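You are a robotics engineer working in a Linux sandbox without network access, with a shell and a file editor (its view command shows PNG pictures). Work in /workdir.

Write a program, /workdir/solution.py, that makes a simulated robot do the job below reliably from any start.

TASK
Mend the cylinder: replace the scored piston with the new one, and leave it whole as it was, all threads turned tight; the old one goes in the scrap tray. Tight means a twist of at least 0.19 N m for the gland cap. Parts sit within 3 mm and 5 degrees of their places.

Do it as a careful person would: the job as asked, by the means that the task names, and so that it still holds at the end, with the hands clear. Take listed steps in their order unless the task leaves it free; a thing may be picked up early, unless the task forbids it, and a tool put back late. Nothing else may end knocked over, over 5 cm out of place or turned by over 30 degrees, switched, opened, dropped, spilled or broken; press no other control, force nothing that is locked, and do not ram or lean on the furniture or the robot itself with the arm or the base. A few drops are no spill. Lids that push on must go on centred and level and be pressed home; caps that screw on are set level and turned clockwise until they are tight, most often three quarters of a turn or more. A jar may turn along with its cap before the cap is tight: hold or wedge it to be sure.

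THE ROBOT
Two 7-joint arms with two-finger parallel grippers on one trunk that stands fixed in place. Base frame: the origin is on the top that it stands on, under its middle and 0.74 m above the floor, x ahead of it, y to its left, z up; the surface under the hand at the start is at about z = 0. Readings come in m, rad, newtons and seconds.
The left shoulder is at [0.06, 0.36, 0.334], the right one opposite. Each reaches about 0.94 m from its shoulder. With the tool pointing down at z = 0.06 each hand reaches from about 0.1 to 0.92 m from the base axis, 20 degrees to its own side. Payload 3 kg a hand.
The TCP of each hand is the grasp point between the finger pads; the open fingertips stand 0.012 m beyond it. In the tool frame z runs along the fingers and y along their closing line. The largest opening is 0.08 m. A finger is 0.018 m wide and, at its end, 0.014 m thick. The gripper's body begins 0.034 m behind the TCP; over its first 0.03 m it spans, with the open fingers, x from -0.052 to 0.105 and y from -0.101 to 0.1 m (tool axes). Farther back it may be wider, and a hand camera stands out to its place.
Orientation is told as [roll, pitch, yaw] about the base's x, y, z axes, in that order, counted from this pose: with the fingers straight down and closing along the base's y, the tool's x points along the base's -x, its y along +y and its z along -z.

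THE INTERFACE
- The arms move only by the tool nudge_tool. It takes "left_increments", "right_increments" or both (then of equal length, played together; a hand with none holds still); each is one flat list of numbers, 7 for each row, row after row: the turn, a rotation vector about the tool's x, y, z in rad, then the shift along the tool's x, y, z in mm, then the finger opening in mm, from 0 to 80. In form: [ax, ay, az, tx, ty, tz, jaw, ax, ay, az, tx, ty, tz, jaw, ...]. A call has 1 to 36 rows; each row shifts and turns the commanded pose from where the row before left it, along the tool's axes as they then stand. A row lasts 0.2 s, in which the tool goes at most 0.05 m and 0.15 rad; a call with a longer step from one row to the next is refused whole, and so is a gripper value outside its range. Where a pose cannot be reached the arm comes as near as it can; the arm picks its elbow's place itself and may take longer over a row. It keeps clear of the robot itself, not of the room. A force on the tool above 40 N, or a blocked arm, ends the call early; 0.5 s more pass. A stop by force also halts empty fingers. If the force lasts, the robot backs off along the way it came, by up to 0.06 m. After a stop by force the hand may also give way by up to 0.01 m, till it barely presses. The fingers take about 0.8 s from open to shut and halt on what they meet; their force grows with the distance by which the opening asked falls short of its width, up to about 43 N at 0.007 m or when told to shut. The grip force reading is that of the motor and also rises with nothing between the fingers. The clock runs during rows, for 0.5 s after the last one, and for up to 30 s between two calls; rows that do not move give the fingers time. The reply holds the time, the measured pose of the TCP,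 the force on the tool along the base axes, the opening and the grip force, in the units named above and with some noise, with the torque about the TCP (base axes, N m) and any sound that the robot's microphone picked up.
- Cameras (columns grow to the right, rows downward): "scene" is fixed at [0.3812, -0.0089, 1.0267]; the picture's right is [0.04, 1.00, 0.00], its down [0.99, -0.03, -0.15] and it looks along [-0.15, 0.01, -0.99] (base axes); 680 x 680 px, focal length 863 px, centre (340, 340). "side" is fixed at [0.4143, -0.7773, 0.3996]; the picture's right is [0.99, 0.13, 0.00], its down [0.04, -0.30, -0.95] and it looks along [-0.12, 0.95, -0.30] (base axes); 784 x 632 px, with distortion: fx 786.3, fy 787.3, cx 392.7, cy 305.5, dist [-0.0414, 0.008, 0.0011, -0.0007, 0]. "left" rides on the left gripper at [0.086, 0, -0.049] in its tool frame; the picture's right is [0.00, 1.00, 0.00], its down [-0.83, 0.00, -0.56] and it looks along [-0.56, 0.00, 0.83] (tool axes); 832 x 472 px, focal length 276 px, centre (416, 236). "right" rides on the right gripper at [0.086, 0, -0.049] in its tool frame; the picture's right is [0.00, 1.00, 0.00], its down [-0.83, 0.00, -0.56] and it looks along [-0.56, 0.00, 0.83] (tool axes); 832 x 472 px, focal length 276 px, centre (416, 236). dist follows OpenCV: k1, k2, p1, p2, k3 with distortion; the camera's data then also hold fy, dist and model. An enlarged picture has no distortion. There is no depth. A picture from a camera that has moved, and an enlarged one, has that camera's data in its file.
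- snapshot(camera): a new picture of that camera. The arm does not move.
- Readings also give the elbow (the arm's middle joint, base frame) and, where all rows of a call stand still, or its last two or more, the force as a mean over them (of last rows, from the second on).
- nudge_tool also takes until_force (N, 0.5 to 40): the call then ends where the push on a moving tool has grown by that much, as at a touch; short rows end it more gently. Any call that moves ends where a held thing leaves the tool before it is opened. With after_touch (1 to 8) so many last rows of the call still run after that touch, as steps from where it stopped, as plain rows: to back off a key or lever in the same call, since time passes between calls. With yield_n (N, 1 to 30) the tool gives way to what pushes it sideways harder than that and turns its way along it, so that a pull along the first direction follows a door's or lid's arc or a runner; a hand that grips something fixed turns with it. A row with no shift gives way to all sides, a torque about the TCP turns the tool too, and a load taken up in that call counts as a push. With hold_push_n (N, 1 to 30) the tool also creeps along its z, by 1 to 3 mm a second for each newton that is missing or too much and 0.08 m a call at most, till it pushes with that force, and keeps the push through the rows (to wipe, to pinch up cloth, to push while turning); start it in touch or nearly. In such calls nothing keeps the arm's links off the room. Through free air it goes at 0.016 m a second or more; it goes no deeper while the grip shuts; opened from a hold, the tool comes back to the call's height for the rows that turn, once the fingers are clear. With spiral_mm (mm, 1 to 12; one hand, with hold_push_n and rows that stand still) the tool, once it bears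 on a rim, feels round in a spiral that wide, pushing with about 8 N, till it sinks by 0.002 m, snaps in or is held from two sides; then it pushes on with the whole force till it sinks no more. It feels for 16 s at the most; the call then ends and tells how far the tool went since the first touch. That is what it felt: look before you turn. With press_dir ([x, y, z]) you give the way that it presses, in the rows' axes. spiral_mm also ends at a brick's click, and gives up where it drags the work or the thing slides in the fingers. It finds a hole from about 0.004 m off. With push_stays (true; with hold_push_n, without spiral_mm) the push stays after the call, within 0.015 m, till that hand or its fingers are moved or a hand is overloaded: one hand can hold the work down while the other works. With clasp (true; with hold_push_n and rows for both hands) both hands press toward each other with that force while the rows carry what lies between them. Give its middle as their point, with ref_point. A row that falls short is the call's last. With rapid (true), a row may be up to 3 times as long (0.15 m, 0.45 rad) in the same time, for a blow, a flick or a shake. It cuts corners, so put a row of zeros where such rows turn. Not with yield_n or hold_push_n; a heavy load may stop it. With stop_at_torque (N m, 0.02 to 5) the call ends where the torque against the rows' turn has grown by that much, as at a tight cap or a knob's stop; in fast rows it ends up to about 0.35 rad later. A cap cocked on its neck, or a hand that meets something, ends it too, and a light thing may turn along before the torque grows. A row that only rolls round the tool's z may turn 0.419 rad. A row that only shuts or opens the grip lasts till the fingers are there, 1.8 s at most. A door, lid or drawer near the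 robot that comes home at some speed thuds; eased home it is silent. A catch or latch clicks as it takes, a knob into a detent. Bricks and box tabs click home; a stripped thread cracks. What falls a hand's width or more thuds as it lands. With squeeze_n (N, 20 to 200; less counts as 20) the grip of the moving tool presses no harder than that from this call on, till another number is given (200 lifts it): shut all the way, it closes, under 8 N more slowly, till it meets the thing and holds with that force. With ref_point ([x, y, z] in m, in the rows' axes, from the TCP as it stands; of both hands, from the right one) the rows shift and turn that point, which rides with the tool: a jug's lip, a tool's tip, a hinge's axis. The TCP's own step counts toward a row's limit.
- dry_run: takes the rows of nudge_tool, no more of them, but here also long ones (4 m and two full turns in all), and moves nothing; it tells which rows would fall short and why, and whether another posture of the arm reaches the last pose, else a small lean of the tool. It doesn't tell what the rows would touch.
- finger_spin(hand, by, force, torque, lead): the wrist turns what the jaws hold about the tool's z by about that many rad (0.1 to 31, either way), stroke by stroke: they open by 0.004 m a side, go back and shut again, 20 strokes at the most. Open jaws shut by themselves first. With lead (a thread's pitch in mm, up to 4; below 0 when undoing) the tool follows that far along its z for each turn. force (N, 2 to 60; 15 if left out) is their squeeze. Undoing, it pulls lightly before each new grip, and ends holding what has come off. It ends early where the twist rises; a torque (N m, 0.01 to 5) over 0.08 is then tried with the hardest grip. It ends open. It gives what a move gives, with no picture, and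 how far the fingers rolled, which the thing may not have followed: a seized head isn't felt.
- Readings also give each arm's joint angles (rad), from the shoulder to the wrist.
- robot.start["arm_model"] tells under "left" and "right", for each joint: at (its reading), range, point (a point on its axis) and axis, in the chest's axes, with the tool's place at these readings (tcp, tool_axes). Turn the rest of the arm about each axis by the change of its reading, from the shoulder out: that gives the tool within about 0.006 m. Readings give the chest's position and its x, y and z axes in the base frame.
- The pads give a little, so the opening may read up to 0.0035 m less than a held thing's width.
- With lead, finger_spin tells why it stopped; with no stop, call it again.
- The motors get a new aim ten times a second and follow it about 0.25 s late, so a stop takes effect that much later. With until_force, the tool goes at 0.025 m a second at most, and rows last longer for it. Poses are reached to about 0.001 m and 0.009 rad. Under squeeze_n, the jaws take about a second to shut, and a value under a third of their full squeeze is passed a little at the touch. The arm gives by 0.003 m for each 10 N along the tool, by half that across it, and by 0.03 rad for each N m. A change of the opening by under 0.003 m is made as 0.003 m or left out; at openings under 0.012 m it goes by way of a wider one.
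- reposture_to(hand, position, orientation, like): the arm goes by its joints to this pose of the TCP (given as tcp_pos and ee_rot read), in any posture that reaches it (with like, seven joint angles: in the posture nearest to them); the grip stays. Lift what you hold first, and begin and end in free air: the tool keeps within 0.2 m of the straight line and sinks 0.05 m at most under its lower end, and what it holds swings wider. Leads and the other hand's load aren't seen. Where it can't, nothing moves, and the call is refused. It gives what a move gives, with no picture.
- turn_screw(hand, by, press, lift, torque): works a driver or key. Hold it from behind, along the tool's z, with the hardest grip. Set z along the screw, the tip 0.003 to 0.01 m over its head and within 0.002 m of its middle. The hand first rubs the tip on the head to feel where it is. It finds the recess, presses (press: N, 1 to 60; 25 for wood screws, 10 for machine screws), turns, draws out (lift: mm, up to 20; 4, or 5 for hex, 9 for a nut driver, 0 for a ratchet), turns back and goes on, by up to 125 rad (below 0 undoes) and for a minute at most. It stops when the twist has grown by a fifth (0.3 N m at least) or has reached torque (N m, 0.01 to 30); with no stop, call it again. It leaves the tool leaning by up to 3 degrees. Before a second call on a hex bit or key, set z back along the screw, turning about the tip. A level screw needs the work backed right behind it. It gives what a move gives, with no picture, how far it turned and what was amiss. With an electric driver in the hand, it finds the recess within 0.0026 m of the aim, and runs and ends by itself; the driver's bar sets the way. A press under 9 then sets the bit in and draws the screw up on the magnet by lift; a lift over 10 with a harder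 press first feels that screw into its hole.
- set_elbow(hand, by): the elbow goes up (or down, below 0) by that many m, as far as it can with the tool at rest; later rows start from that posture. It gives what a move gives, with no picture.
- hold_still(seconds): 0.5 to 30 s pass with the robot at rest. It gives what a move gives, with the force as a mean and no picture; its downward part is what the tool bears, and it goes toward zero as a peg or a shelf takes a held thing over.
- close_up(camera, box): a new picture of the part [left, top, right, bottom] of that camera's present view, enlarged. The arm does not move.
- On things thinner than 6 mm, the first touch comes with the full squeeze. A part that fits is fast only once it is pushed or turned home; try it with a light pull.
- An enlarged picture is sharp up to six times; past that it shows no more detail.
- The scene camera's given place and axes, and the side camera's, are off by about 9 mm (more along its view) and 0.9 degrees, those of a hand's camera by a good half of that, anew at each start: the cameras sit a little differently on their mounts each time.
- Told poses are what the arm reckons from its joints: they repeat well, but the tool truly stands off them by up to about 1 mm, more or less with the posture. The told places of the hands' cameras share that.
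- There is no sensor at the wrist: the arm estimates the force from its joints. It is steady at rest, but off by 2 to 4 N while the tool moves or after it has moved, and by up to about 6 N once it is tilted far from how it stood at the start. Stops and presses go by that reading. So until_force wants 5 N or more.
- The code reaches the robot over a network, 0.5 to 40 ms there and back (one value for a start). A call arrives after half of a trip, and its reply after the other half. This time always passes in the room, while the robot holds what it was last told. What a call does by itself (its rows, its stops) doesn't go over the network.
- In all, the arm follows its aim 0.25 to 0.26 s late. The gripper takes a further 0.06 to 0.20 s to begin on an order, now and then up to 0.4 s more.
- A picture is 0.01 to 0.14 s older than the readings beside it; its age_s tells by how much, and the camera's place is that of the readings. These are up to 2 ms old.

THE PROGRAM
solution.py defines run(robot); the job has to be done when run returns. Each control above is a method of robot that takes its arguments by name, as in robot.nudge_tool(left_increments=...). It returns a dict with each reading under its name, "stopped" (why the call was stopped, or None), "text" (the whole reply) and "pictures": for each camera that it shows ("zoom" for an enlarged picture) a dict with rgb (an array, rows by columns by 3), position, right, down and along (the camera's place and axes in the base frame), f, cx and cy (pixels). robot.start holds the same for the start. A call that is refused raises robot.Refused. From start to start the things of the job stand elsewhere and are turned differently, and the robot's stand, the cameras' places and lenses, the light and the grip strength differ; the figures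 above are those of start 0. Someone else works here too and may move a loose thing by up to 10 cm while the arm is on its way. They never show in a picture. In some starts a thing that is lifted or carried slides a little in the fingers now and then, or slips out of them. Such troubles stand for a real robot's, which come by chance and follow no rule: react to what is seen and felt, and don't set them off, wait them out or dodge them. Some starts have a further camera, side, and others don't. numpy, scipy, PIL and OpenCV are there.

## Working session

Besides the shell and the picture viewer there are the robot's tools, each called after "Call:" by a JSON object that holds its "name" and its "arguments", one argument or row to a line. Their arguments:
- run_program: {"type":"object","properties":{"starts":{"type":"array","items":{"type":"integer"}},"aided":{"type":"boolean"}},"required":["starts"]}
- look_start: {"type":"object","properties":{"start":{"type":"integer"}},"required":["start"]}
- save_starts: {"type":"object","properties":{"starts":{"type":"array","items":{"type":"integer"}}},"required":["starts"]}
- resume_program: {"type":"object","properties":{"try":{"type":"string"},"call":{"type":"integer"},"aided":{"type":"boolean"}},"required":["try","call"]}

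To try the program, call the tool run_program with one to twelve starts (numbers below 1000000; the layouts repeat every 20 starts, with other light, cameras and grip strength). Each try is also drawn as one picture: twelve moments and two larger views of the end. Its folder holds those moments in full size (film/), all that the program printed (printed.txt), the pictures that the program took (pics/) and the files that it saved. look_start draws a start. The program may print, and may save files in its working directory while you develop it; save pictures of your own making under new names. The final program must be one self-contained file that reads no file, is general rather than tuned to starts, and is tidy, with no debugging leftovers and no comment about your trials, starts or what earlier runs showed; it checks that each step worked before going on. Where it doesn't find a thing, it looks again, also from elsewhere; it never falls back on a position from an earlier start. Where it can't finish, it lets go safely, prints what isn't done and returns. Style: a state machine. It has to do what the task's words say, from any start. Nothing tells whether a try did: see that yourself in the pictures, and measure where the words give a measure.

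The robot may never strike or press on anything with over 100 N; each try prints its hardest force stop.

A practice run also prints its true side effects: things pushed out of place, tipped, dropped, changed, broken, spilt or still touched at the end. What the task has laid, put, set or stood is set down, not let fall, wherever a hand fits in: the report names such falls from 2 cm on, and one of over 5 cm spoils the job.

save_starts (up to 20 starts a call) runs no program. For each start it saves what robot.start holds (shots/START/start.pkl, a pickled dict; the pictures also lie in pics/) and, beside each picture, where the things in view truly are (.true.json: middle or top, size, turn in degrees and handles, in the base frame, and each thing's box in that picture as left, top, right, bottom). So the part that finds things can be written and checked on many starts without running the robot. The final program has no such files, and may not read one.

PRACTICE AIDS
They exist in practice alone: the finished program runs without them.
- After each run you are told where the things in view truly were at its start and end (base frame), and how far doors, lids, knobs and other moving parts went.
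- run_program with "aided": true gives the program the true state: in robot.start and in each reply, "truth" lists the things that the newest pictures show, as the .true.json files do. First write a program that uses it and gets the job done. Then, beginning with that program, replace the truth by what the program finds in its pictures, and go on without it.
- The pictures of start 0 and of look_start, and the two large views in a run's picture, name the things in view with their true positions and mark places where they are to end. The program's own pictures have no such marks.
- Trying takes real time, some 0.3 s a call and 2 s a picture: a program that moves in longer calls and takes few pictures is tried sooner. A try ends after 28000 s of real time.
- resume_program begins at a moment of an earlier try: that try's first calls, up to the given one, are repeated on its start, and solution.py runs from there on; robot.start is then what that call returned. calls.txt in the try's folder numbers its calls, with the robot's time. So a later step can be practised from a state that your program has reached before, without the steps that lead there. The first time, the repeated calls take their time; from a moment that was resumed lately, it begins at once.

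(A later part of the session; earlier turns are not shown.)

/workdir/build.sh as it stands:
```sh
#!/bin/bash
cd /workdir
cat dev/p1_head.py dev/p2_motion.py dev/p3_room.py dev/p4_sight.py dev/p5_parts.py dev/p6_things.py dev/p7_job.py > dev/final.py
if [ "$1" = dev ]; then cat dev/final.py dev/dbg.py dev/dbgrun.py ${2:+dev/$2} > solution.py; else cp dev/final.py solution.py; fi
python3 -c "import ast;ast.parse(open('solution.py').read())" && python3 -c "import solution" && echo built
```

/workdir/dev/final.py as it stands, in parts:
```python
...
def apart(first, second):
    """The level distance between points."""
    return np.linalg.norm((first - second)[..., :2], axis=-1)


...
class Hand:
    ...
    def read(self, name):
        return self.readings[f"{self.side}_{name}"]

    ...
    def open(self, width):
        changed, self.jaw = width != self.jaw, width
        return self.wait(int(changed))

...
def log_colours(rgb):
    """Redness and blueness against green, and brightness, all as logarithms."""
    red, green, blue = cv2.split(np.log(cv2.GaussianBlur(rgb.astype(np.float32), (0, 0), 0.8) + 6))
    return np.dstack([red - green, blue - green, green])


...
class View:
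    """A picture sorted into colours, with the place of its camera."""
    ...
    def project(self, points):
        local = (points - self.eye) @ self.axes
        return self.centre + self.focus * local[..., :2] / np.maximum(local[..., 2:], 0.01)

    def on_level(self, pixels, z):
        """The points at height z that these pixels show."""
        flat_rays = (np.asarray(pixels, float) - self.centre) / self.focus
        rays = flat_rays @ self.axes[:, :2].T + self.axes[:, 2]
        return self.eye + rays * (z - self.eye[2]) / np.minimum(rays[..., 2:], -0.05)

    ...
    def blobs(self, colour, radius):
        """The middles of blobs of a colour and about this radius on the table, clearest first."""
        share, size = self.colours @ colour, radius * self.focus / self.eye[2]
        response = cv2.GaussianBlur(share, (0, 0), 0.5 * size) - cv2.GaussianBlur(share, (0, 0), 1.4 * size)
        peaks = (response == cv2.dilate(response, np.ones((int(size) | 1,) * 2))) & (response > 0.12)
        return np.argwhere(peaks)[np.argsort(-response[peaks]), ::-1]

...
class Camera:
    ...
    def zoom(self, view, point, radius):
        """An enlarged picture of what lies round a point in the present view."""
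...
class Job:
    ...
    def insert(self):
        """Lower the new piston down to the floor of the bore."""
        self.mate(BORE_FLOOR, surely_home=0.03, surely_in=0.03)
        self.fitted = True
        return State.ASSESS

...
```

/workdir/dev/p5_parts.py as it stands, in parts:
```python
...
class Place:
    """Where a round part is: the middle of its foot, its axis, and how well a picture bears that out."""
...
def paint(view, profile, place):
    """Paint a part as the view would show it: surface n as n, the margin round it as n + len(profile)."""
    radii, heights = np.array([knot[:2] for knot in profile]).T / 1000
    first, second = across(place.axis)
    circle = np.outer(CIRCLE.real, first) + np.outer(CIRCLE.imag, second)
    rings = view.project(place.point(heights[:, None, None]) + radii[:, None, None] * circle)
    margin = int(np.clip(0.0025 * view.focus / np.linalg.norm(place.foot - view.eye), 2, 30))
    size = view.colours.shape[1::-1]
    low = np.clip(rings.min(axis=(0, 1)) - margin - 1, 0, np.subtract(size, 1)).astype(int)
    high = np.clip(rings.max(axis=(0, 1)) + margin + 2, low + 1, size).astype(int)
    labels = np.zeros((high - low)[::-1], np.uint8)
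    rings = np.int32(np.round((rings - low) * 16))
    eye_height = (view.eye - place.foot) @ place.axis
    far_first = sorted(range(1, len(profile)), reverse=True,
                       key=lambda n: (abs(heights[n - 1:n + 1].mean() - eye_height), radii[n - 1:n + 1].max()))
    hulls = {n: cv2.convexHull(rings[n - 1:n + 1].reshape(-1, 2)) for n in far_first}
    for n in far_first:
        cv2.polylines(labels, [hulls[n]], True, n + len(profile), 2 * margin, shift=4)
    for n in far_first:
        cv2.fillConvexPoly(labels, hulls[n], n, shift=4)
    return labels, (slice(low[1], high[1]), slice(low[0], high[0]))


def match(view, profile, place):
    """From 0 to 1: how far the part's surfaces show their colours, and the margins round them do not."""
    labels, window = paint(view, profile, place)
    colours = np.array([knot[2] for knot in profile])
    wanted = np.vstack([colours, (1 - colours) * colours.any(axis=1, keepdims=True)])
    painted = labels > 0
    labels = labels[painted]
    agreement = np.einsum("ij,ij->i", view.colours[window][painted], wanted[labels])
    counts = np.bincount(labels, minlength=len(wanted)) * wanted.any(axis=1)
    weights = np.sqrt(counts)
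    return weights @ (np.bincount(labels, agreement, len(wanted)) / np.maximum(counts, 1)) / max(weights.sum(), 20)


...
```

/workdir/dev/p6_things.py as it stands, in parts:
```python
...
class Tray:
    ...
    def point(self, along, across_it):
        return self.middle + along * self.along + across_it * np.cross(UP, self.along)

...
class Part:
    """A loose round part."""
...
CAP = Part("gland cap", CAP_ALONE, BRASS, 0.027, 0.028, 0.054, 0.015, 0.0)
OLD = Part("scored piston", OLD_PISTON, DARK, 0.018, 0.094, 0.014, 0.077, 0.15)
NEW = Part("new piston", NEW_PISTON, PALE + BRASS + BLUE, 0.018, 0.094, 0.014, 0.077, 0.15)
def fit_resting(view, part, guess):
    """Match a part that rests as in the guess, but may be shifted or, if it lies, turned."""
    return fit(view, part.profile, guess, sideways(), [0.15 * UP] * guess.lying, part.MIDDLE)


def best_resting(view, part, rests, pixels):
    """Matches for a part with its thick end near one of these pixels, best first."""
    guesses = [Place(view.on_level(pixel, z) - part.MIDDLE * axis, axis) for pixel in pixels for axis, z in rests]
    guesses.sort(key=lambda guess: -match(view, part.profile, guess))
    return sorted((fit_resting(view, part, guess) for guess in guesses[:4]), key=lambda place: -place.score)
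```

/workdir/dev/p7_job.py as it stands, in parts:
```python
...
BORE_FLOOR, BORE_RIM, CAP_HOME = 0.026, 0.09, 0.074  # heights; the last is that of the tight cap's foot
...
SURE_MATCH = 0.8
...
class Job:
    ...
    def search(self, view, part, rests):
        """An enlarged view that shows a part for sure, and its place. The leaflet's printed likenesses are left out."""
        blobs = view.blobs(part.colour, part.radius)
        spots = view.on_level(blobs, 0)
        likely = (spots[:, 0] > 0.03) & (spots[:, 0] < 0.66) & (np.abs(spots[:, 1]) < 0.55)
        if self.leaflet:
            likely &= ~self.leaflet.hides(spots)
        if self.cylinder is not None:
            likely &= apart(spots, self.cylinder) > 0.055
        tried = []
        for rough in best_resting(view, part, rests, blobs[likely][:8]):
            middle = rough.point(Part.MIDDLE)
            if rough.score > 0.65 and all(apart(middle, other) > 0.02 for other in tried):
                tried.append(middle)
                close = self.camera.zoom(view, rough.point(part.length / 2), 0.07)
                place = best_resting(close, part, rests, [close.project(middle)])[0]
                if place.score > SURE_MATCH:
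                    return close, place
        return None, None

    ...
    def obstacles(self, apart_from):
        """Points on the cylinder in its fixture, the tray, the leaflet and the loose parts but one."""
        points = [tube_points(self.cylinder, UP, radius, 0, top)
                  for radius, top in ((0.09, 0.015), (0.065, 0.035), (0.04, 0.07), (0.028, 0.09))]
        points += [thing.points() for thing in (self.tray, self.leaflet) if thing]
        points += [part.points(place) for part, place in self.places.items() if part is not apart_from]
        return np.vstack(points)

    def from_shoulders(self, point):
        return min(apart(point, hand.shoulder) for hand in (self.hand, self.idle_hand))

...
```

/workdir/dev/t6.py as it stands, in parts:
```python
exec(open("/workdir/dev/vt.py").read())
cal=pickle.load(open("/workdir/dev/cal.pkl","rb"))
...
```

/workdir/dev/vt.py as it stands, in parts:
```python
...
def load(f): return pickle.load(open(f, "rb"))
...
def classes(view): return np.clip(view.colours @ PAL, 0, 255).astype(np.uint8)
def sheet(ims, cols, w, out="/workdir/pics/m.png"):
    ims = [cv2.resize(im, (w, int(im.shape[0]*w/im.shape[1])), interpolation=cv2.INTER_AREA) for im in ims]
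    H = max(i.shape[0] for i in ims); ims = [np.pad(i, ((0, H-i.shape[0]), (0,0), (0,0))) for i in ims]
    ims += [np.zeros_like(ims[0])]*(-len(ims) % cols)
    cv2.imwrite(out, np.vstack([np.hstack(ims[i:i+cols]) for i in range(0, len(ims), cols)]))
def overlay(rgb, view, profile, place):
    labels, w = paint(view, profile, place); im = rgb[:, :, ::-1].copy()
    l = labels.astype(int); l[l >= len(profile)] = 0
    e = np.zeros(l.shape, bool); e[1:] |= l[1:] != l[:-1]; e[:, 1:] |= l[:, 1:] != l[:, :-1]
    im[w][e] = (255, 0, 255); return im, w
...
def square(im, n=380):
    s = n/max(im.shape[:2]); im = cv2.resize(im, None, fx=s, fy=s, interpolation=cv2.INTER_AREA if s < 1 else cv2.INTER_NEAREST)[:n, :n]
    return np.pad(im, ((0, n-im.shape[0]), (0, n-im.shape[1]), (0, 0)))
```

View /workdir/pics/m.png

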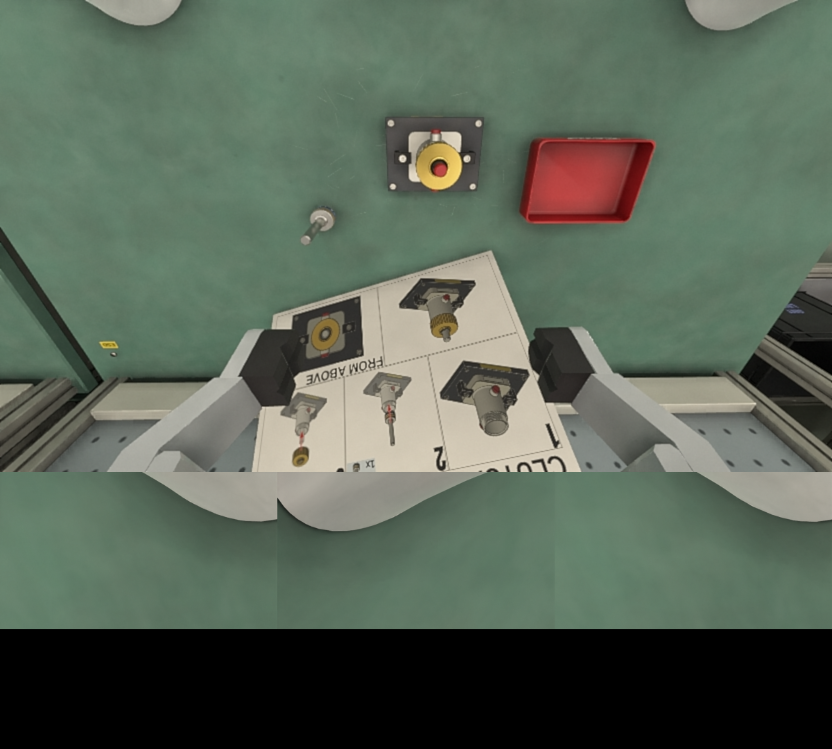

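```bash
cd /workdir && python3 - <<'EOF'
import re
def sub(f, a, b):
    s = open(f).read(); assert s.count(a) == 1, (f, a, s.count(a)); open(f, 'w').write(s.replace(a, b))
sub('dev/p5_parts.py', '''    """Paint a part as the view would show it: surface n as n, the margin round it as n + len(profile)."""''',
 '''    """Paint a part as the view would show it: surface n as n, the margin round it as n + len(profile).

    Returns the painted window, where that lies in the picture, and how much of the part is in the picture.
    """''')
sub('dev/p5_parts.py', '''    labels = np.zeros((high - low)[::-1], np.uint8)
''', '''    labels = np.zeros((high - low)[::-1], np.uint8)
    inside = ((rings >= 0) & (rings < size)).all(axis=2).mean()
''')
sub('dev/p5_parts.py', "slice(low[0], high[0]))\n", "slice(low[0], high[0])), inside\n")
sub('dev/p5_parts.py', "    labels, window = paint(", "    labels, window, inside = paint(")
sub('dev/p5_parts.py', '''    weights = np.sqrt(counts)
    return weights @ (np.bincount(labels, agreement, len(wanted)) / np.maximum(counts, 1)) / max(weights.sum(), 20)
''', '''    weights, means = np.sqrt(counts), np.bincount(labels, agreement, len(wanted)) / np.maximum(counts, 1)
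    return min(1, inside + 0.1) * weights @ means / max(weights.sum(), 20)
''')
sub('dev/p6_things.py', '''    """Matches for a part with its thick end near one of these pixels, best first."""
    guesses = [Place(view.on_level(pixel, z) - part.MIDDLE * axis, axis) for pixel in pixels for axis, z in rests]
    guesses.sort(key=lambda guess: -match(view, part.profile, guess))
    return sorted((fit_resting(view, part, guess) for guess in guesses[:4]), key=lambda place: -place.score)
''', '''    """The best match for a part with its thick end near this pixel."""
    guesses = [Place(view.on_level(pixel, z) - part.MIDDLE * axis, axis) for axis, z in rests]
    others = sorted(guesses[1:], key=lambda guess: -match(view, part.profile, guess))
    return max((fit_resting(view, part, guess) for guess in guesses[:1] + others[:2]), key=lambda place: place.score)
''')
sub('dev/p6_things.py', "def best_resting(view, part, rests, pixels):", "def best_resting(view, part, rests, pixel):")
s=open('dev/p6_things.py').read().replace("0.014, 0.077, 0.15", "0.014, 0.079, 0.15"); open('dev/p6_things.py','w').write(s)
sub('dev/p7_job.py', '''        tried = []
        for rough in best_resting(view, part, rests, blobs[likely][:8]):
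            middle = rough.point(Part.MIDDLE)
            if rough.score > 0.65 and all(apart(middle, other) > 0.02 for other in tried):
                tried.append(middle)
                close = self.camera.zoom(view, rough.point(part.length / 2), 0.07)
                place = best_resting(close, part, rests, [close.project(middle)])[0]
                if place.score > SURE_MATCH:
                    return close, place
''', '''        roughs = [best_resting(view, part, rests, pixel) for pixel in blobs[likely][:5]]
        for rough in sorted(roughs, key=lambda place: -place.score):
            if rough.score > 0.6:
                close = self.camera.zoom(view, rough.point(part.length / 2), 0.07)
                place = best_resting(close, part, rests, close.project(rough.point(Part.MIDDLE)))
                if place.score > SURE_MATCH:
                    return close, place
''')
sub('dev/p7_job.py', '''(np.abs(spots[:, 1]) < 0.55)
''', '''(np.abs(spots[:, 1]) < 0.55)
        likely &= self.from_shoulders(spots) > 0.11
''')
sub('dev/p7_job.py', "return min(apart(point, hand.shoulder) for hand in (self.hand, self.idle_hand))", "return np.minimum(apart(point, self.hand.shoulder), apart(point, self.idle_hand.shoulder))")
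sub('dev/p7_job.py', "(0.028, 0.09))]", "(0.028, BORE_RIM))]")
sub('dev/vt.py', "labels, w = paint(", "labels, w, _ = paint(")
EOF
grep -n "BORE_RIM" dev/p7_job.py; ./build.sh dev
```

```text
5:BORE_FLOOR, BORE_RIM, CAP_HOME = 0.026, 0.09, 0.074  # heights; the last is that of the tight cap's foot
352:                  for radius, top in ((0.09, 0.015), (0.065, 0.035), (0.04, 0.07), (0.028, BORE_RIM))]
built
```

Call:
{"name": "run_program", "arguments": {
  "starts": [0,1,3],
  "aided": true
}}

```text
start 0: the program ran to its end; ended at 609 s after 416 calls; force stops 0; side effects: none; picture: runs/013_start0/film.png
truly, at the start (base frame, m): new piston middle [0.381, -0.172, 0.047], turned 179.0 degrees; gland cap middle [0.285, 0.0, 0.087], turned -90.0 degrees; scored piston middle [0.285, 0.0, 0.073], turned -90.0 degrees; scrap tray top [0.32, 0.22, 0.004], turned -90.0 degrees; leaflet middle [0.601, -0.064, 0.133], turned -71.0 degrees; scrap tray middle [0.32, 0.22, 0.018], turned -90.0 degrees
truly, at the end (base frame, m): new piston middle [0.285, 0.0, 0.073], turned -24.0 degrees; gland cap middle [0.395, -0.191, 0.013], turned -69.0 degrees; scored piston middle [0.339, 0.222, 0.051], turned -89.0 degrees; leaflet middle [0.601, -0.064, 0.133], turned -71.0 degrees; scrap tray middle [0.32, 0.22, 0.018], turned -90.0 degrees
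SEAT: the hand has no way to get there with the gland cap
SEAT: the hand has no way to get there with the gland cap
SEAT: the hand has no way to get there with the gland cap
SEAT: the hand has no way to get there with the gland cap
SEAT: the hand has no way to get there with the gland cap
SEAT: the hand has no way to get there with the gland cap
SEAT: the hand has no way to get there with the gland cap
SEAT: the hand has no way to get there with the gland cap
SEAT: the hand has no way to get there with the gland cap
SEAT: the hand has no way to get there with the gland cap
SEAT: the hand has no way to get there with the gland cap
SEAT: the hand has no way to get there with the gland cap
SEAT: the hand has no way to get there with the gland cap
SEAT: the hand has no way to get there with the gland cap
Not finished: the cap has not been put back and tightened.
prep asse meas unsc put_ asse take scra asse take inse asse take seat reco asse put_ asse take seat reco asse put_ asse take seat reco asse put_ asse take seat reco asse put_ asse take seat reco asse put_ asse take seat reco asse put_ asse take seat reco asse put_ asse take seat reco asse put_ asse take seat reco asse put_ asse take seat reco asse put_ asse take seat reco asse put_ asse take seat reco asse put_ asse take seat reco asse put_ asse take seat reco put_ reco calls 416 t 609.5

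start 1: the program ran to its end; ended at 332 s after 370 calls; force stops 0; side effects: none; picture: runs/013_start1/film.png
truly, at the start (base frame, m): new piston middle [0.256, -0.097, 0.047], turned 63.0 degrees; gland cap middle [0.335, 0.0, 0.087], turned -90.0 degrees; scored piston middle [0.335, 0.0, 0.073], turned -90.0 degrees; scrap tray top [0.37, 0.22, 0.004], turned -90.0 degrees; leaflet middle [0.623, -0.053, 0.133], turned -101.0 degrees; scrap tray middle [0.37, 0.22, 0.018], turned -90.0 degrees
truly, at the end (base frame, m): new piston middle [0.301, -0.059, 0.029], turned 83.0 degrees; gland cap middle [0.424, -0.155, 0.013], turned -63.0 degrees; scored piston middle [0.372, 0.223, 0.051], turned -90.0 degrees; scrap tray top [0.37, 0.22, 0.004], turned -90.0 degrees; leaflet middle [0.623, -0.053, 0.133], turned -101.0 degrees; scrap tray middle [0.37, 0.22, 0.018], turned -90.0 degrees
TAKE: stopped in row 8 (left hand): the held thing left the tool; the commanded pose is now the measured one
ASSESS: the new piston is nowhere to be seen
ASSESS: the new piston is nowhere to be seen
ASSESS: the new piston is nowhere to be seen
ASSESS: the new piston is nowhere to be seen
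ASSESS: the new piston is nowhere to be seen
ASSESS: the new piston is nowhere to be seen
ASSESS: the new piston is nowhere to be seen
ASSESS: the new piston is nowhere to be seen
ASSESS: the new piston is nowhere to be seen
ASSESS: the new piston is nowhere to be seen
ASSESS: the new piston is nowhere to be seen
ASSESS: the new piston is nowhere to be seen
ASSESS: the new piston is nowhere to be seen
Not finished: the new piston is not in the cylinder; the cap has not been put back and tightened.
prep asse meas unsc put_ asse take scra asse take reco asse reco asse reco asse reco asse reco asse reco asse reco asse reco asse reco asse reco asse reco asse reco asse reco asse reco reco calls 370 t 332.3

start 3: the program ran to its end; ended at 250 s after 261 calls; force stops 0; side effects: none; picture: runs/013_start3/film.png
truly, at the start (base frame, m): new piston middle [0.276, -0.196, 0.047], turned 123.0 degrees; gland cap middle [0.335, -0.05, 0.087], turned -90.0 degrees; scored piston middle [0.335, -0.05, 0.073], turned -90.0 degrees; scrap tray top [0.37, 0.17, 0.004], turned -90.0 degrees; leaflet middle [0.594, -0.018, 0.133], turned -75.0 degrees; scrap tray middle [0.37, 0.17, 0.018], turned -90.0 degrees
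truly, at the end (base frame, m): new piston middle [0.37, -0.152, 0.014], turned 102.0 degrees; gland cap middle [0.196, 0.065, 0.013], turned -34.0 degrees; scored piston middle [0.373, 0.175, 0.051], turned -90.0 degrees; leaflet middle [0.594, -0.018, 0.133], turned -75.0 degrees; scrap tray middle [0.37, 0.17, 0.018], turned -90.0 degrees
INSERT: stopped in row 8 (left hand): the held thing left the tool; the commanded pose is now the measured one
TAKE: the hand has no way to get there with the new piston
TAKE: the hand has no way to get there with the new piston
TAKE: the hand has no way to get there with the new piston
TAKE: the hand has no way to get there with the new piston
TAKE: the hand has no way to get there with the new piston
TAKE: the hand has no way to get there with the new piston
TAKE: the hand has no way to get there with the new piston
TAKE: the hand has no way to get there with the new piston
TAKE: the hand has no way to get there with the new piston
TAKE: the hand has no way to get there with the new piston
TAKE: the hand has no way to get there with the new piston
TAKE: the hand has no way to get there with the new piston
TAKE: the hand has no way to get there with the new piston
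Not finished: the new piston is not in the cylinder; the cap has not been put back and tightened.
prep asse meas unsc put_ asse take scra asse take inse reco asse take reco asse take reco asse take reco asse take reco asse take reco asse take reco asse take reco asse take reco asse take reco asse take reco asse take reco asse take reco asse take reco reco calls 261 t 249.9
```

```bash
cd /workdir && awk '/== take wanted new/{f=1} f' runs/013_start1/log.txt | head -45 | cut -c1-250; echo; awk '/== take wanted new/{f=1} f' runs/013_start3/log.txt | head -50 | cut -c1-250
```

```text
== take wanted new piston cpu 5.7
59 dry_run every row is in reach
    choose  Pose(pos=array([ 0.2554, -0.0979,  0.079 ]), yaw=np.float64(0.39269908169872414), lean=array([0., 0.]))
60 l   t 99.4 [0.2558, -0.0976, 0.131] [0.003, 0.0, 0.393] F [-0.2, 0.0, 1.6] Tz 0.01 op 0.0799 0.1 q7 1.723  
61 snapshot {'camera': 'left'}
62 close_up {'camera': 'left', 'box': [273, 106, 545, 378]}
63 l   t 100.5 [0.2564, -0.0969, 0.1308] [0.003, 0.0, 0.393] F [0.0, -0.3, 1.0] Tz -0.04 op 0.0799 0.0 q7 1.719  
64 l   t 101.6 [0.2564, -0.0969, 0.1308] [0.003, 0.0, 0.393] F [-0.1, -0.4, 1.0] Tz -0.02 op 0.04 0.0 q7 1.719  
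65 l  {'until_force': 7.0} t 104.4 [0.2567, -0.0968, 0.0788] [0.003, 0.0, 0.393] F [-0.3, 1.7, 2.2] Tz 0.08 op 0.04 0.1 q7 1.817  
66 l  {'squeeze_n': 200} t 105.5 [0.2567, -0.0969, 0.0789] [0.002, 0.0, 0.393] F [-0.3, 1.6, 2.1] Tz 0.07 op 0.0141 26.7 q7 1.819  
67 l   t 107.6 [0.2566, -0.0969, 0.2139] [0.002, 0.0, 0.393] F [-0.8, 0.9, -0.7] Tz -0.02 op 0.0 20.7 q7 1.571 stopped in row 8 (left hand): the held thing left the tool; the commanded pose is now the measured one ['heard: thud']
   !!! new piston world [ 0.256 -0.097  0.047] -> [ 0.301 -0.059  0.029] rel [0.001 0.    0.032] -> [-0.056  0.018  0.185] tilt 74 yaw 83.0
   XXX Trouble('stopped in row 8 (left hand): the held thing left the tool; the commanded pose is now the measured one')
== recover wanted new piston cpu 5.9
68 l   t 108.4 [0.2566, -0.0969, 0.2139] [0.002, 0.0, 0.393] F [-0.8, 0.8, -0.5] Tz -0.02 op 0.0 20.5 q7 1.571  
== assess wanted new piston cpu 5.9
69 l   t 110.9 [0.2996, -0.0302, 0.36] [-0.003, 0.18, 0.0] F [-2.1, 1.1, -1.3] Tz 0.04 op 0.0799 0.1 q7 0.824  
70 snapshot {'camera': 'left'}
71 close_up {'camera': 'left', 'box': [394, 173, 482, 261]}
    cap_on_cylinder  Place(foot=array([0.3371, 0.0024, 0.0708]), axis=array([0., 0., 1.]), score=np.float64(0.39314210530619825))
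72 close_up {'camera': 'left', 'box': [324, 112, 424, 212]}
    search new piston None
73 close_up {'camera': 'left', 'box': [298, 210, 378, 290]}
    search gland cap Place(foot=array([ 0.4237, -0.1556,  0.    ]), axis=array([0., 0., 1.]), score=np.float64(0.9681186355534009))
74 dry_run every row is in reach
75 l   t 114.3 [0.3603, -0.2005, 0.34] [0.0, 0.45, -0.004] F [-0.3, 1.4, -3.0] Tz 0.0 op 0.0799 0.0 q7 1.005  
76 snapshot {'camera': 'left'}
77 close_up {'camera': 'left', 'box': [544, 187, 624, 267]}
    cap_on_cylinder  Place(foot=array([ 0.3248, -0.0187,  0.0967]), axis=array([0., 0., 1.]), score=np.float64(0.3731481975611834))
    search new piston None
78 close_up {'camera': 'left', 'box': [398, 234, 488, 324]}
    search gland cap Place(foot=array([ 0.4235, -0.1549,  0.    ]), axis=array([0., 0., 1.]), score=np.float64(0.9517477761315692))
79 dry_run every row is in reach
80 l   t 118.6 [0.4197, 0.2006, 0.341] [-0.002, 0.448, -0.002] F [-0.5, -0.4, -1.2] Tz -0.08 op 0.0799 0.0 q7 0.279  
81 snapshot {'camera': 'left'}
82 close_up {'camera': 'left', 'box': [198, 136, 278, 216]}
    cap_on_cylinder  Place(foot=array([0.3378, 0.0042, 0.0697]), axis=array([0., 0., 1.]), score=np.float64(0.36846822407989116))
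83 close_up {'camera': 'left', 'box': [148, 177, 228, 257]}
    search new piston None
84 close_up {'camera': 'left', 'box': [136, 200, 216, 280]}
    search gland cap Place(foot=array([ 0.4237, -0.1578,  0.    ]), axis=array([0., 0., 1.]), score=np.float64(0.9757162071329895))
85 dry_run every row is in reach
86 l   t 123.4 [0.3003, -0.0305, 0.3402] [0.002, 0.646, -0.002] F [-2.5, 0.2, -1.9] Tz 0.07 op 0.0799 0.0 q7 0.7  
87 snapshot {'camera': 'left'}
88 close_up {'camera': 'left', 'box': [394, 274, 482, 362]}

== take wanted new piston cpu 6.8
59 dry_run every row is in reach
    choose  Pose(pos=array([ 0.2747, -0.1964,  0.079 ]), yaw=np.float64(0.0), lean=array([0., 0.]))
60 l   t 97.9 [0.2749, -0.197, 0.1308] [0.0, -0.002, 0.004] F [-0.4, -1.2, -0.2] Tz 0.25 op 0.0801 0.1 q7 1.333  
61 snapshot {'camera': 'left'}
62 close_up {'camera': 'left', 'box': [286, 91, 550, 355]}
63 l   t 98.9 [0.2759, -0.1959, 0.1308] [-0.002, -0.002, 0.004] F [-1.2, -1.5, 0.0] Tz 0.19 op 0.0801 0.1 q7 1.332  
64 l   t 100.0 [0.2758, -0.1959, 0.1307] [-0.002, -0.002, 0.004] F [-1.2, -1.5, -0.1] Tz 0.19 op 0.04 0.2 q7 1.332  
65 l  {'until_force': 7.0} t 102.8 [0.2749, -0.1955, 0.0795] [0.0, -0.002, 0.004] F [-1.9, -1.1, 0.5] Tz -0.02 op 0.04 0.1 q7 1.361  
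66 l  {'squeeze_n': 200} t 103.9 [0.2748, -0.1955, 0.0794] [0.0, -0.002, 0.004] F [-1.9, -1.2, 0.5] Tz -0.03 op 0.0137 33.2 q7 1.361  
67 l   t 106.0 [0.2754, -0.1953, 0.2147] [0.0, 0.0, 0.004] F [-0.9, -1.5, -0.3] Tz 0.07 op 0.0137 32.7 q7 1.285  
== insert wanted new piston cpu 7.0
68 dry_run every row is in reach
    choose  Pose(pos=array([ 0.3345, -0.0496,  0.105 ]), yaw=np.float64(-3.5342917352885173), lean=array([-0.,  0.]))
69 l   t 107.8 [0.2923, -0.1559, 0.2143] [-0.005, -0.005, -0.974] F [-1.1, -3.0, 0.5] Tz 0.14 op 0.0 25.9 q7 0.255 stopped in row 8 (left hand): the held thing left the tool; the commanded pose is now the measured one ['heard: thud']
   !!! new piston world [ 0.276 -0.195  0.182] -> [ 0.366 -0.152  0.016] rel [-0.001  0.     0.033] -> [-0.037  0.064  0.198] tilt 94 yaw 100.0
   XXX Trouble('stopped in row 8 (left hand): the held thing left the tool; the commanded pose is now the measured one')
== recover wanted new piston cpu 7.0
70 l   t 108.6 [0.2924, -0.1559, 0.2144] [-0.004, -0.005, -0.974] F [-0.1, -2.0, 1.9] Tz 0.17 op 0.0 25.1 q7 0.255  
   !!! new piston world [ 0.366 -0.152  0.016] -> [ 0.37  -0.152  0.014] rel [-0.037  0.064  0.198] -> [-0.039  0.067  0.2  ] tilt 99 yaw 102.0
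== assess wanted new piston cpu 7.0
71 l   t 111.9 [0.2998, -0.0299, 0.3602] [-0.002, 0.183, -0.004] F [0.7, -0.5, -1.4] Tz -0.16 op 0.0801 0.1 q7 0.833  
72 snapshot {'camera': 'left'}
73 close_up {'camera': 'left', 'box': [358, 165, 444, 251]}
    cap_on_cylinder  Place(foot=array([ 0.3404, -0.0468,  0.0674]), axis=array([0., 0., 1.]), score=np.float64(0.3896896350612215))
74 close_up {'camera': 'left', 'box': [426, 81, 516, 171]}
    search new piston None
75 close_up {'camera': 'left', 'box': [446, 42, 536, 132]}
    search gland cap Place(foot=array([0.1939, 0.0667, 0.    ]), axis=array([0., 0., 1.]), score=np.float64(0.9453361164583488))
76 dry_run every row is in reach
77 l   t 115.7 [0.3602, -0.2003, 0.3398] [0.0, 0.449, 0.0] F [0.9, 0.5, 0.8] Tz 0.07 op 0.0801 0.1 q7 0.991  
78 snapshot {'camera': 'left'}
79 close_up {'camera': 'left', 'box': [503, 177, 585, 259]}
    cap_on_cylinder  Place(foot=array([ 0.3305, -0.0409,  0.0617]), axis=array([0., 0., 1.]), score=np.float64(0.3762104818521214))
80 close_up {'camera': 'left', 'box': [401, 165, 501, 265]}
    search new piston Place(foot=array([ 0.3225, -0.1579,  0.0199]), axis=array([ 0.9741,  0.17  , -0.1494]), score=np.float64(0.8215672524157249))
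81 close_up {'camera': 'left', 'box': [566, 74, 646, 154]}
    search gland cap Place(foot=array([0.1935, 0.0677, 0.    ]), axis=array([0., 0., 1.]), score=np.float64(0.9703464840229867))
== take wanted new piston cpu 11.3
   XXX Trouble('the hand has no way to get there with the new piston')
== recover wanted new piston cpu 11.4
82 l   t 118.7 [0.3599, -0.2002, 0.3399] [-0.002, 0.449, 0.0] F [0.0, 0.7, 0.5] Tz 0.08 op 0.0801 0.1 q7 0.99  
== assess wanted new piston cpu 11.4
83 l   t 120.5 [0.3006, -0.0301, 0.3602] [-0.001, 0.18, -0.002] F [-0.2, -2.4, 1.2] Tz -0.19 op 0.0801 0.2 q7 0.833  
84 snapshot {'camera': 'left'}
85 close_up {'camera': 'left', 'box': [358, 164, 444, 250]}
    cap_on_cylinder  Place(foot=array([ 0.3393, -0.049 ,  0.0698]), axis=array([0., 0., 1.]), score=np.float64(0.38609950330301657))
86 close_up {'camera': 'left', 'box': [426, 80, 516, 170]}
    search new piston None
87 close_up {'camera': 'left', 'box': [446, 41, 536, 131]}
```

```bash
cd /workdir && awk '/== take wanted scored/{f=1} f' runs/013_start0/log.txt | head -90 | cut -c1-230
```

```text
== take wanted scored piston cpu 4.0
45 dry_run every row is in reach
    choose  Pose(pos=array([0.2844, 0.0003, 0.105 ]), yaw=np.float64(-3.5342917352885173), lean=array([-0.,  0.]))
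46 l   t 79.0 [0.285, 0.0007, 0.1576] [0.0, -0.002, 2.743] F [-0.2, 0.7, 2.1] Tz 0.15 op 0.08 0.0 q7 -2.508  
47 l   t 80.1 [0.285, 0.0007, 0.1575] [0.0, -0.002, 2.743] F [-0.2, 0.5, 2.0] Tz 0.15 op 0.04 0.1 q7 -2.506  
48 l  {'until_force': 7.0} t 82.8 [0.2852, 0.0001, 0.105] [0.0, -0.002, 2.743] F [-0.7, 0.3, 1.6] Tz 0.29 op 0.04 0.1 q7 -2.616  
49 l  {'squeeze_n': 200} t 84.0 [0.2852, 0.0002, 0.105] [0.0, -0.002, 2.743] F [-0.6, 0.6, 1.7] Tz 0.29 op 0.014 43.1 q7 -2.615  
50 l   t 85.9 [0.2845, 0.0005, 0.2142] [0.0, -0.002, 2.743] F [0.4, 0.3, -0.9] Tz -0.02 op 0.014 43.3 q7 -2.431  
== scrap wanted scored piston cpu 4.1
51 dry_run every row is in reach
    choose  Pose(pos=array([0.3397, 0.2225, 0.083 ]), yaw=np.float64(-3.5342917352885173), lean=array([-0.,  0.]))
52 l   t 88.2 [0.3396, 0.2223, 0.2141] [0.0, -0.003, 2.751] F [0.3, 0.4, -0.7] Tz 0.17 op 0.014 42.5 q7 -2.698  
53 snapshot {'camera': 'left'}
54 l   t 89.5 [0.3399, 0.2222, 0.1284] [0.0, -0.001, 2.751] F [0.6, -0.1, 0.9] Tz 0.08 op 0.014 43.3 q7 -2.719  
55 l  {'until_force': 6} t 92.3 [0.3417, 0.221, 0.0828] [0.0, -0.001, 2.751] F [-0.3, 0.7, 0.8] Tz -0.09 op 0.014 43.4 q7 -2.957 stopped in row 11 (left hand): TOUCH 
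56 l   t 94.2 [0.3424, 0.2205, 0.1474] [0.0, -0.001, 2.751] F [0.4, 0.8, 0.7] Tz -0.12 op 0.036 0.0 q7 -2.698  
== assess wanted scored piston cpu 4.2
57 l   t 101.2 [0.3027, -0.0311, 0.3586] [0.003, 0.178, 0.005] F [-0.4, 0.6, 2.2] Tz 0.0 op 0.0795 0.1 q7 0.894  
58 snapshot {'camera': 'left'}
59 close_up {'camera': 'left', 'box': [394, 119, 484, 209]}
    cap_on_cylinder  Place(foot=array([ 0.3046, -0.0033,  0.0722]), axis=array([0., 0., 1.]), score=np.float64(0.3685600120587971))
60 close_up {'camera': 'left', 'box': [269, 180, 359, 270]}
    search new piston Place(foot=array([ 0.3805, -0.1732,  0.    ]), axis=array([0., 0., 1.]), score=np.float64(0.906696530738307))
61 close_up {'camera': 'left', 'box': [357, 200, 441, 284]}
    search gland cap Place(foot=array([ 0.4248, -0.0527,  0.    ]), axis=array([0., 0., 1.]), score=np.float64(0.9548159691033977))
== take wanted new piston cpu 5.8
62 dry_run every row is in reach
    choose  Pose(pos=array([ 0.3805, -0.1732,  0.079 ]), yaw=np.float64(0.0), lean=array([0., 0.]))
63 l   t 105.3 [0.3808, -0.1737, 0.1299] [0.001, 0.0, 0.0] F [-0.5, -0.3, 1.8] Tz 0.08 op 0.0795 0.2 q7 1.054  
64 snapshot {'camera': 'left'}
65 close_up {'camera': 'left', 'box': [279, 92, 551, 364]}
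66 l   t 106.4 [0.381, -0.1709, 0.13] [0.001, 0.0, 0.002] F [-1.0, -0.1, 1.3] Tz 0.02 op 0.0795 0.0 q7 1.052  
67 snapshot {'camera': 'left'}
68 close_up {'camera': 'left', 'box': [278, 92, 550, 364]}
69 l   t 107.6 [0.3809, -0.171, 0.1299] [0.001, 0.0, 0.002] F [-0.6, -0.2, 1.1] Tz 0.02 op 0.0795 0.1 q7 1.052  
70 l   t 108.7 [0.3809, -0.171, 0.1299] [0.001, 0.0, 0.002] F [-0.7, -0.1, 1.4] Tz 0.02 op 0.0395 0.0 q7 1.052  
71 l  {'until_force': 7.0} t 111.5 [0.3808, -0.171, 0.0795] [0.001, 0.0, 0.002] F [-0.1, 0.4, 1.7] Tz 0.21 op 0.0395 0.0 q7 1.058  
72 l  {'squeeze_n': 200} t 112.6 [0.3808, -0.171, 0.0795] [0.001, 0.0, 0.002] F [-0.2, 0.3, 1.6] Tz 0.2 op 0.014 43.1 q7 1.058  
73 l   t 114.7 [0.3812, -0.171, 0.2144] [0.001, 0.0, 0.002] F [0.8, 0.3, 0.7] Tz 0.0 op 0.014 43.3 q7 1.047  
== insert wanted new piston cpu 6.2
74 dry_run every row is in reach
    choose  Pose(pos=array([0.2844, 0.0003, 0.105 ]), yaw=np.float64(-3.5342917352885173), lean=array([-0.,  0.]))
75 l   t 120.9 [0.2853, -0.0003, 0.2155] [0.0, 0.0, 2.752] F [0.1, 0.2, -0.7] Tz -0.05 op 0.014 43.3 q7 -2.567  
76 l  {'until_force': 8} t 126.3 [0.2849, 0.0001, 0.1058] [-0.002, 0.002, 2.752] F [1.8, 0.8, -0.2] Tz -0.05 op 0.014 42.7 q7 -2.463 stopped in row 24 (left hand): TOUCH 
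77 l   t 128.1 [0.2846, 0.0001, 0.1465] [-0.002, 0.004, 2.751] F [0.1, 1.4, -0.1] Tz -0.26 op 0.036 0.0 q7 -2.519  
== assess wanted new piston cpu 6.2
78 l   t 135.0 [0.301, -0.0308, 0.3594] [0.007, 0.183, -0.002] F [-0.4, 0.1, 0.2] Tz -0.1 op 0.08 0.0 q7 0.812  
79 snapshot {'camera': 'left'}
80 close_up {'camera': 'left', 'box': [393, 122, 483, 212]}
    cap_on_cylinder  Place(foot=array([0.2779, 0.0033, 0.066 ]), axis=array([0., 0., 1.]), score=np.float64(0.36123240334178996))
81 close_up {'camera': 'left', 'box': [356, 202, 440, 286]}
    search gland cap Place(foot=array([ 0.4247, -0.0531,  0.    ]), axis=array([0., 0., 1.]), score=np.float64(0.9564163239503831))
== take wanted gland cap cpu 7.1
82 dry_run every row is in reach
    choose  Pose(pos=array([ 0.4247, -0.0531,  0.015 ]), yaw=np.float64(0.39269908169872414), lean=array([0., 0.]))
83 l   t 138.8 [0.4247, -0.0533, 0.0666] [0.003, 0.002, 0.393] F [-1.3, 0.6, 1.2] Tz 0.09 op 0.08 0.1 q7 1.454  
84 snapshot {'camera': 'left'}
85 close_up {'camera': 'left', 'box': [323, 173, 505, 355]}
86 l   t 140.1 [0.4239, -0.052, 0.0666] [0.003, 0.002, 0.394] F [-1.4, 0.2, 1.2] Tz 0.08 op 0.08 0.0 q7 1.454  
87 l  {'until_force': 7.0} t 142.8 [0.4242, -0.052, 0.0154] [0.004, 0.002, 0.393] F [-0.7, 0.0, 1.5] Tz 0.24 op 0.08 0.1 q7 1.492  
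88 l  {'squeeze_n': 200} t 144.4 [0.4241, -0.0518, 0.015] [0.004, 0.002, 0.393] F [-0.7, 0.1, 1.4] Tz 0.25 op 0.0544 42.9 q7 1.492  
89 l   t 146.6 [0.4234, -0.0523, 0.1504] [0.004, 0.003, 0.394] F [-0.5, 0.1, -1.1] Tz 0.02 op 0.0544 43.1 q7 1.365  
== seat wanted gland cap cpu 7.4
   XXX Trouble('the hand has no way to get there with the gland cap')
== recover wanted gland cap cpu 7.4
90 l   t 147.3 [0.4234, -0.0524, 0.1501] [0.003, 0.003, 0.393] F [-0.6, 0.0, -0.9] Tz 0.02 op 0.0544 43.0 q7 1.365  
91 l   t 148.1 [0.4234, -0.0524, 0.15] [0.003, 0.003, 0.393] F [-0.7, 0.0, -1.0] Tz 0.02 op 0.0544 43.2 q7 1.365  
== assess wanted gland cap cpu 7.4
92 l   t 150.4 [0.2994, -0.0299, 0.3603] [-0.004, 0.18, 0.0] F [-0.6, 1.3, -0.4] Tz -0.04 op 0.0544 42.8 q7 0.81  
   !!! gland cap world [ 0.424 -0.052  0.148] -> [ 0.3   -0.03   0.358] rel [-0.001  0.     0.002] -> [-0.001 -0.     0.002] tilt 10 yaw -112.0
93 snapshot {'camera': 'left'}
== put_down wanted gland cap cpu 7.5
94 dry_run every row is in reach
    choose  Pose(pos=array([ 0.4223, -0.1154,  0.015 ]), yaw=np.float64(0.0), lean=array([0., 0.]))
95 l   t 153.0 [0.4226, -0.1148, 0.1501] [-0.002, -0.006, 0.002] F [-0.2, 1.3, 0.8] Tz 0.22 op 0.0544 42.8 q7 1.086  
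   !!! gland cap world [ 0.3   -0.03   0.358] -> [ 0.424 -0.115  0.148] rel [-0.001 -0.     0.002] -> [-0.001 -0.     0.002] tilt 0 yaw -113.0
96 snapshot {'camera': 'left'}
97 l   t 154.2 [0.4223, -0.1157, 0.0599] [-0.002, -0.006, 0.0] F [-0.2, 0.5, -0.3] Tz 0.05 op 0.0544 43.0 q7 1.152  
98 l  {'until_force': 6} t 157.0 [0.4228, -0.1158, 0.015] [0.0, -0.006, 0.002] F [0.1, -0.2, 0.9] Tz 0.17 op 0.0544 43.1 q7 1.176 stopped in row 11 (left hand): TOUCH 
99 l   t 159.5 [0.4225, -0.1154, 0.1476] [-0.002, -0.006, 0.002] F [-0.5, 1.0, -0.6] Tz -0.09 op 0.0764 0.0 q7 1.082  
== assess wanted gland cap cpu 7.7
100 l   t 162.1 [0.2999, -0.0304, 0.3598] [0.001, 0.178, 0.0] F [-0.7, 0.1, 0.7] Tz -0.03 op 0.08 0.1 q7 0.813  
101 snapshot {'camera': 'left'}
102 close_up {'camera': 'left', 'box': [394, 122, 484, 212]}
    cap_on_cylinder  Place(foot=array([0.2751, 0.0032, 0.0657]), axis=array([0., 0., 1.]), score=np.float64(0.3648193756116806))
103 close_up {'camera': 'left', 'box': [319, 201, 401, 283]}
    search gland cap Place(foot=array([ 0.4232, -0.1177,  0.    ]), axis=array([0., 0., 1.]), score=np.float64(0.9599977442735428))
== take wanted gland cap cpu 8.5
104 dry_run every row is in reach
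    choose  Pose(pos=array([ 0.4232, -0.1177,  0.015 ]), yaw=np.float64(0.0), lean=array([0., 0.]))
```

```bash
cd /workdir && cat > /tmp/a.py <<'EOF'
import sys; sys.path.insert(0,'/workdir/dev')
from vt import *
ims=[]
for d,ns in (('/workdir/runs/013_start1',('v070_assess','v072_assess','v083_assess')),('/workdir/runs/013_start3',('v072_assess','v074_assess','v080_assess'))):
    mat=np.median(log_colours(load(f'{d}/v003_assess.pkl')['cam']['rgb'][:236]),axis=(0,1))
    for n in ns:
        v=load(f'{d}/{n}.pkl'); rgb=v['cam']['rgb']; view=View(v['cam'],mat,np.zeros(6))
        a,b=rgb[:,:,::-1].copy(),classes(view)
        if rgb.shape[1]==832: a,b=a[60:330,270:540],b[60:330,270:540]
        ims+= [square(a,400),square(b,400)]
        print(rgb.shape)
sheet(ims,4,400)
EOF
python3 /tmp/a.py; ls runs/013_start1/film
```

```text
(472, 832, 3)
(472, 832, 3)
(472, 832, 3)
(472, 832, 3)
(472, 832, 3)
(472, 832, 3)
00_0s.png
01_21s.png
02_52s.png
03_73s.png
04_96s.png
05_114s.png
06_144s.png
07_171s.png
08_204s.png
09_239s.png
10_295s.png
11_332s.png
```

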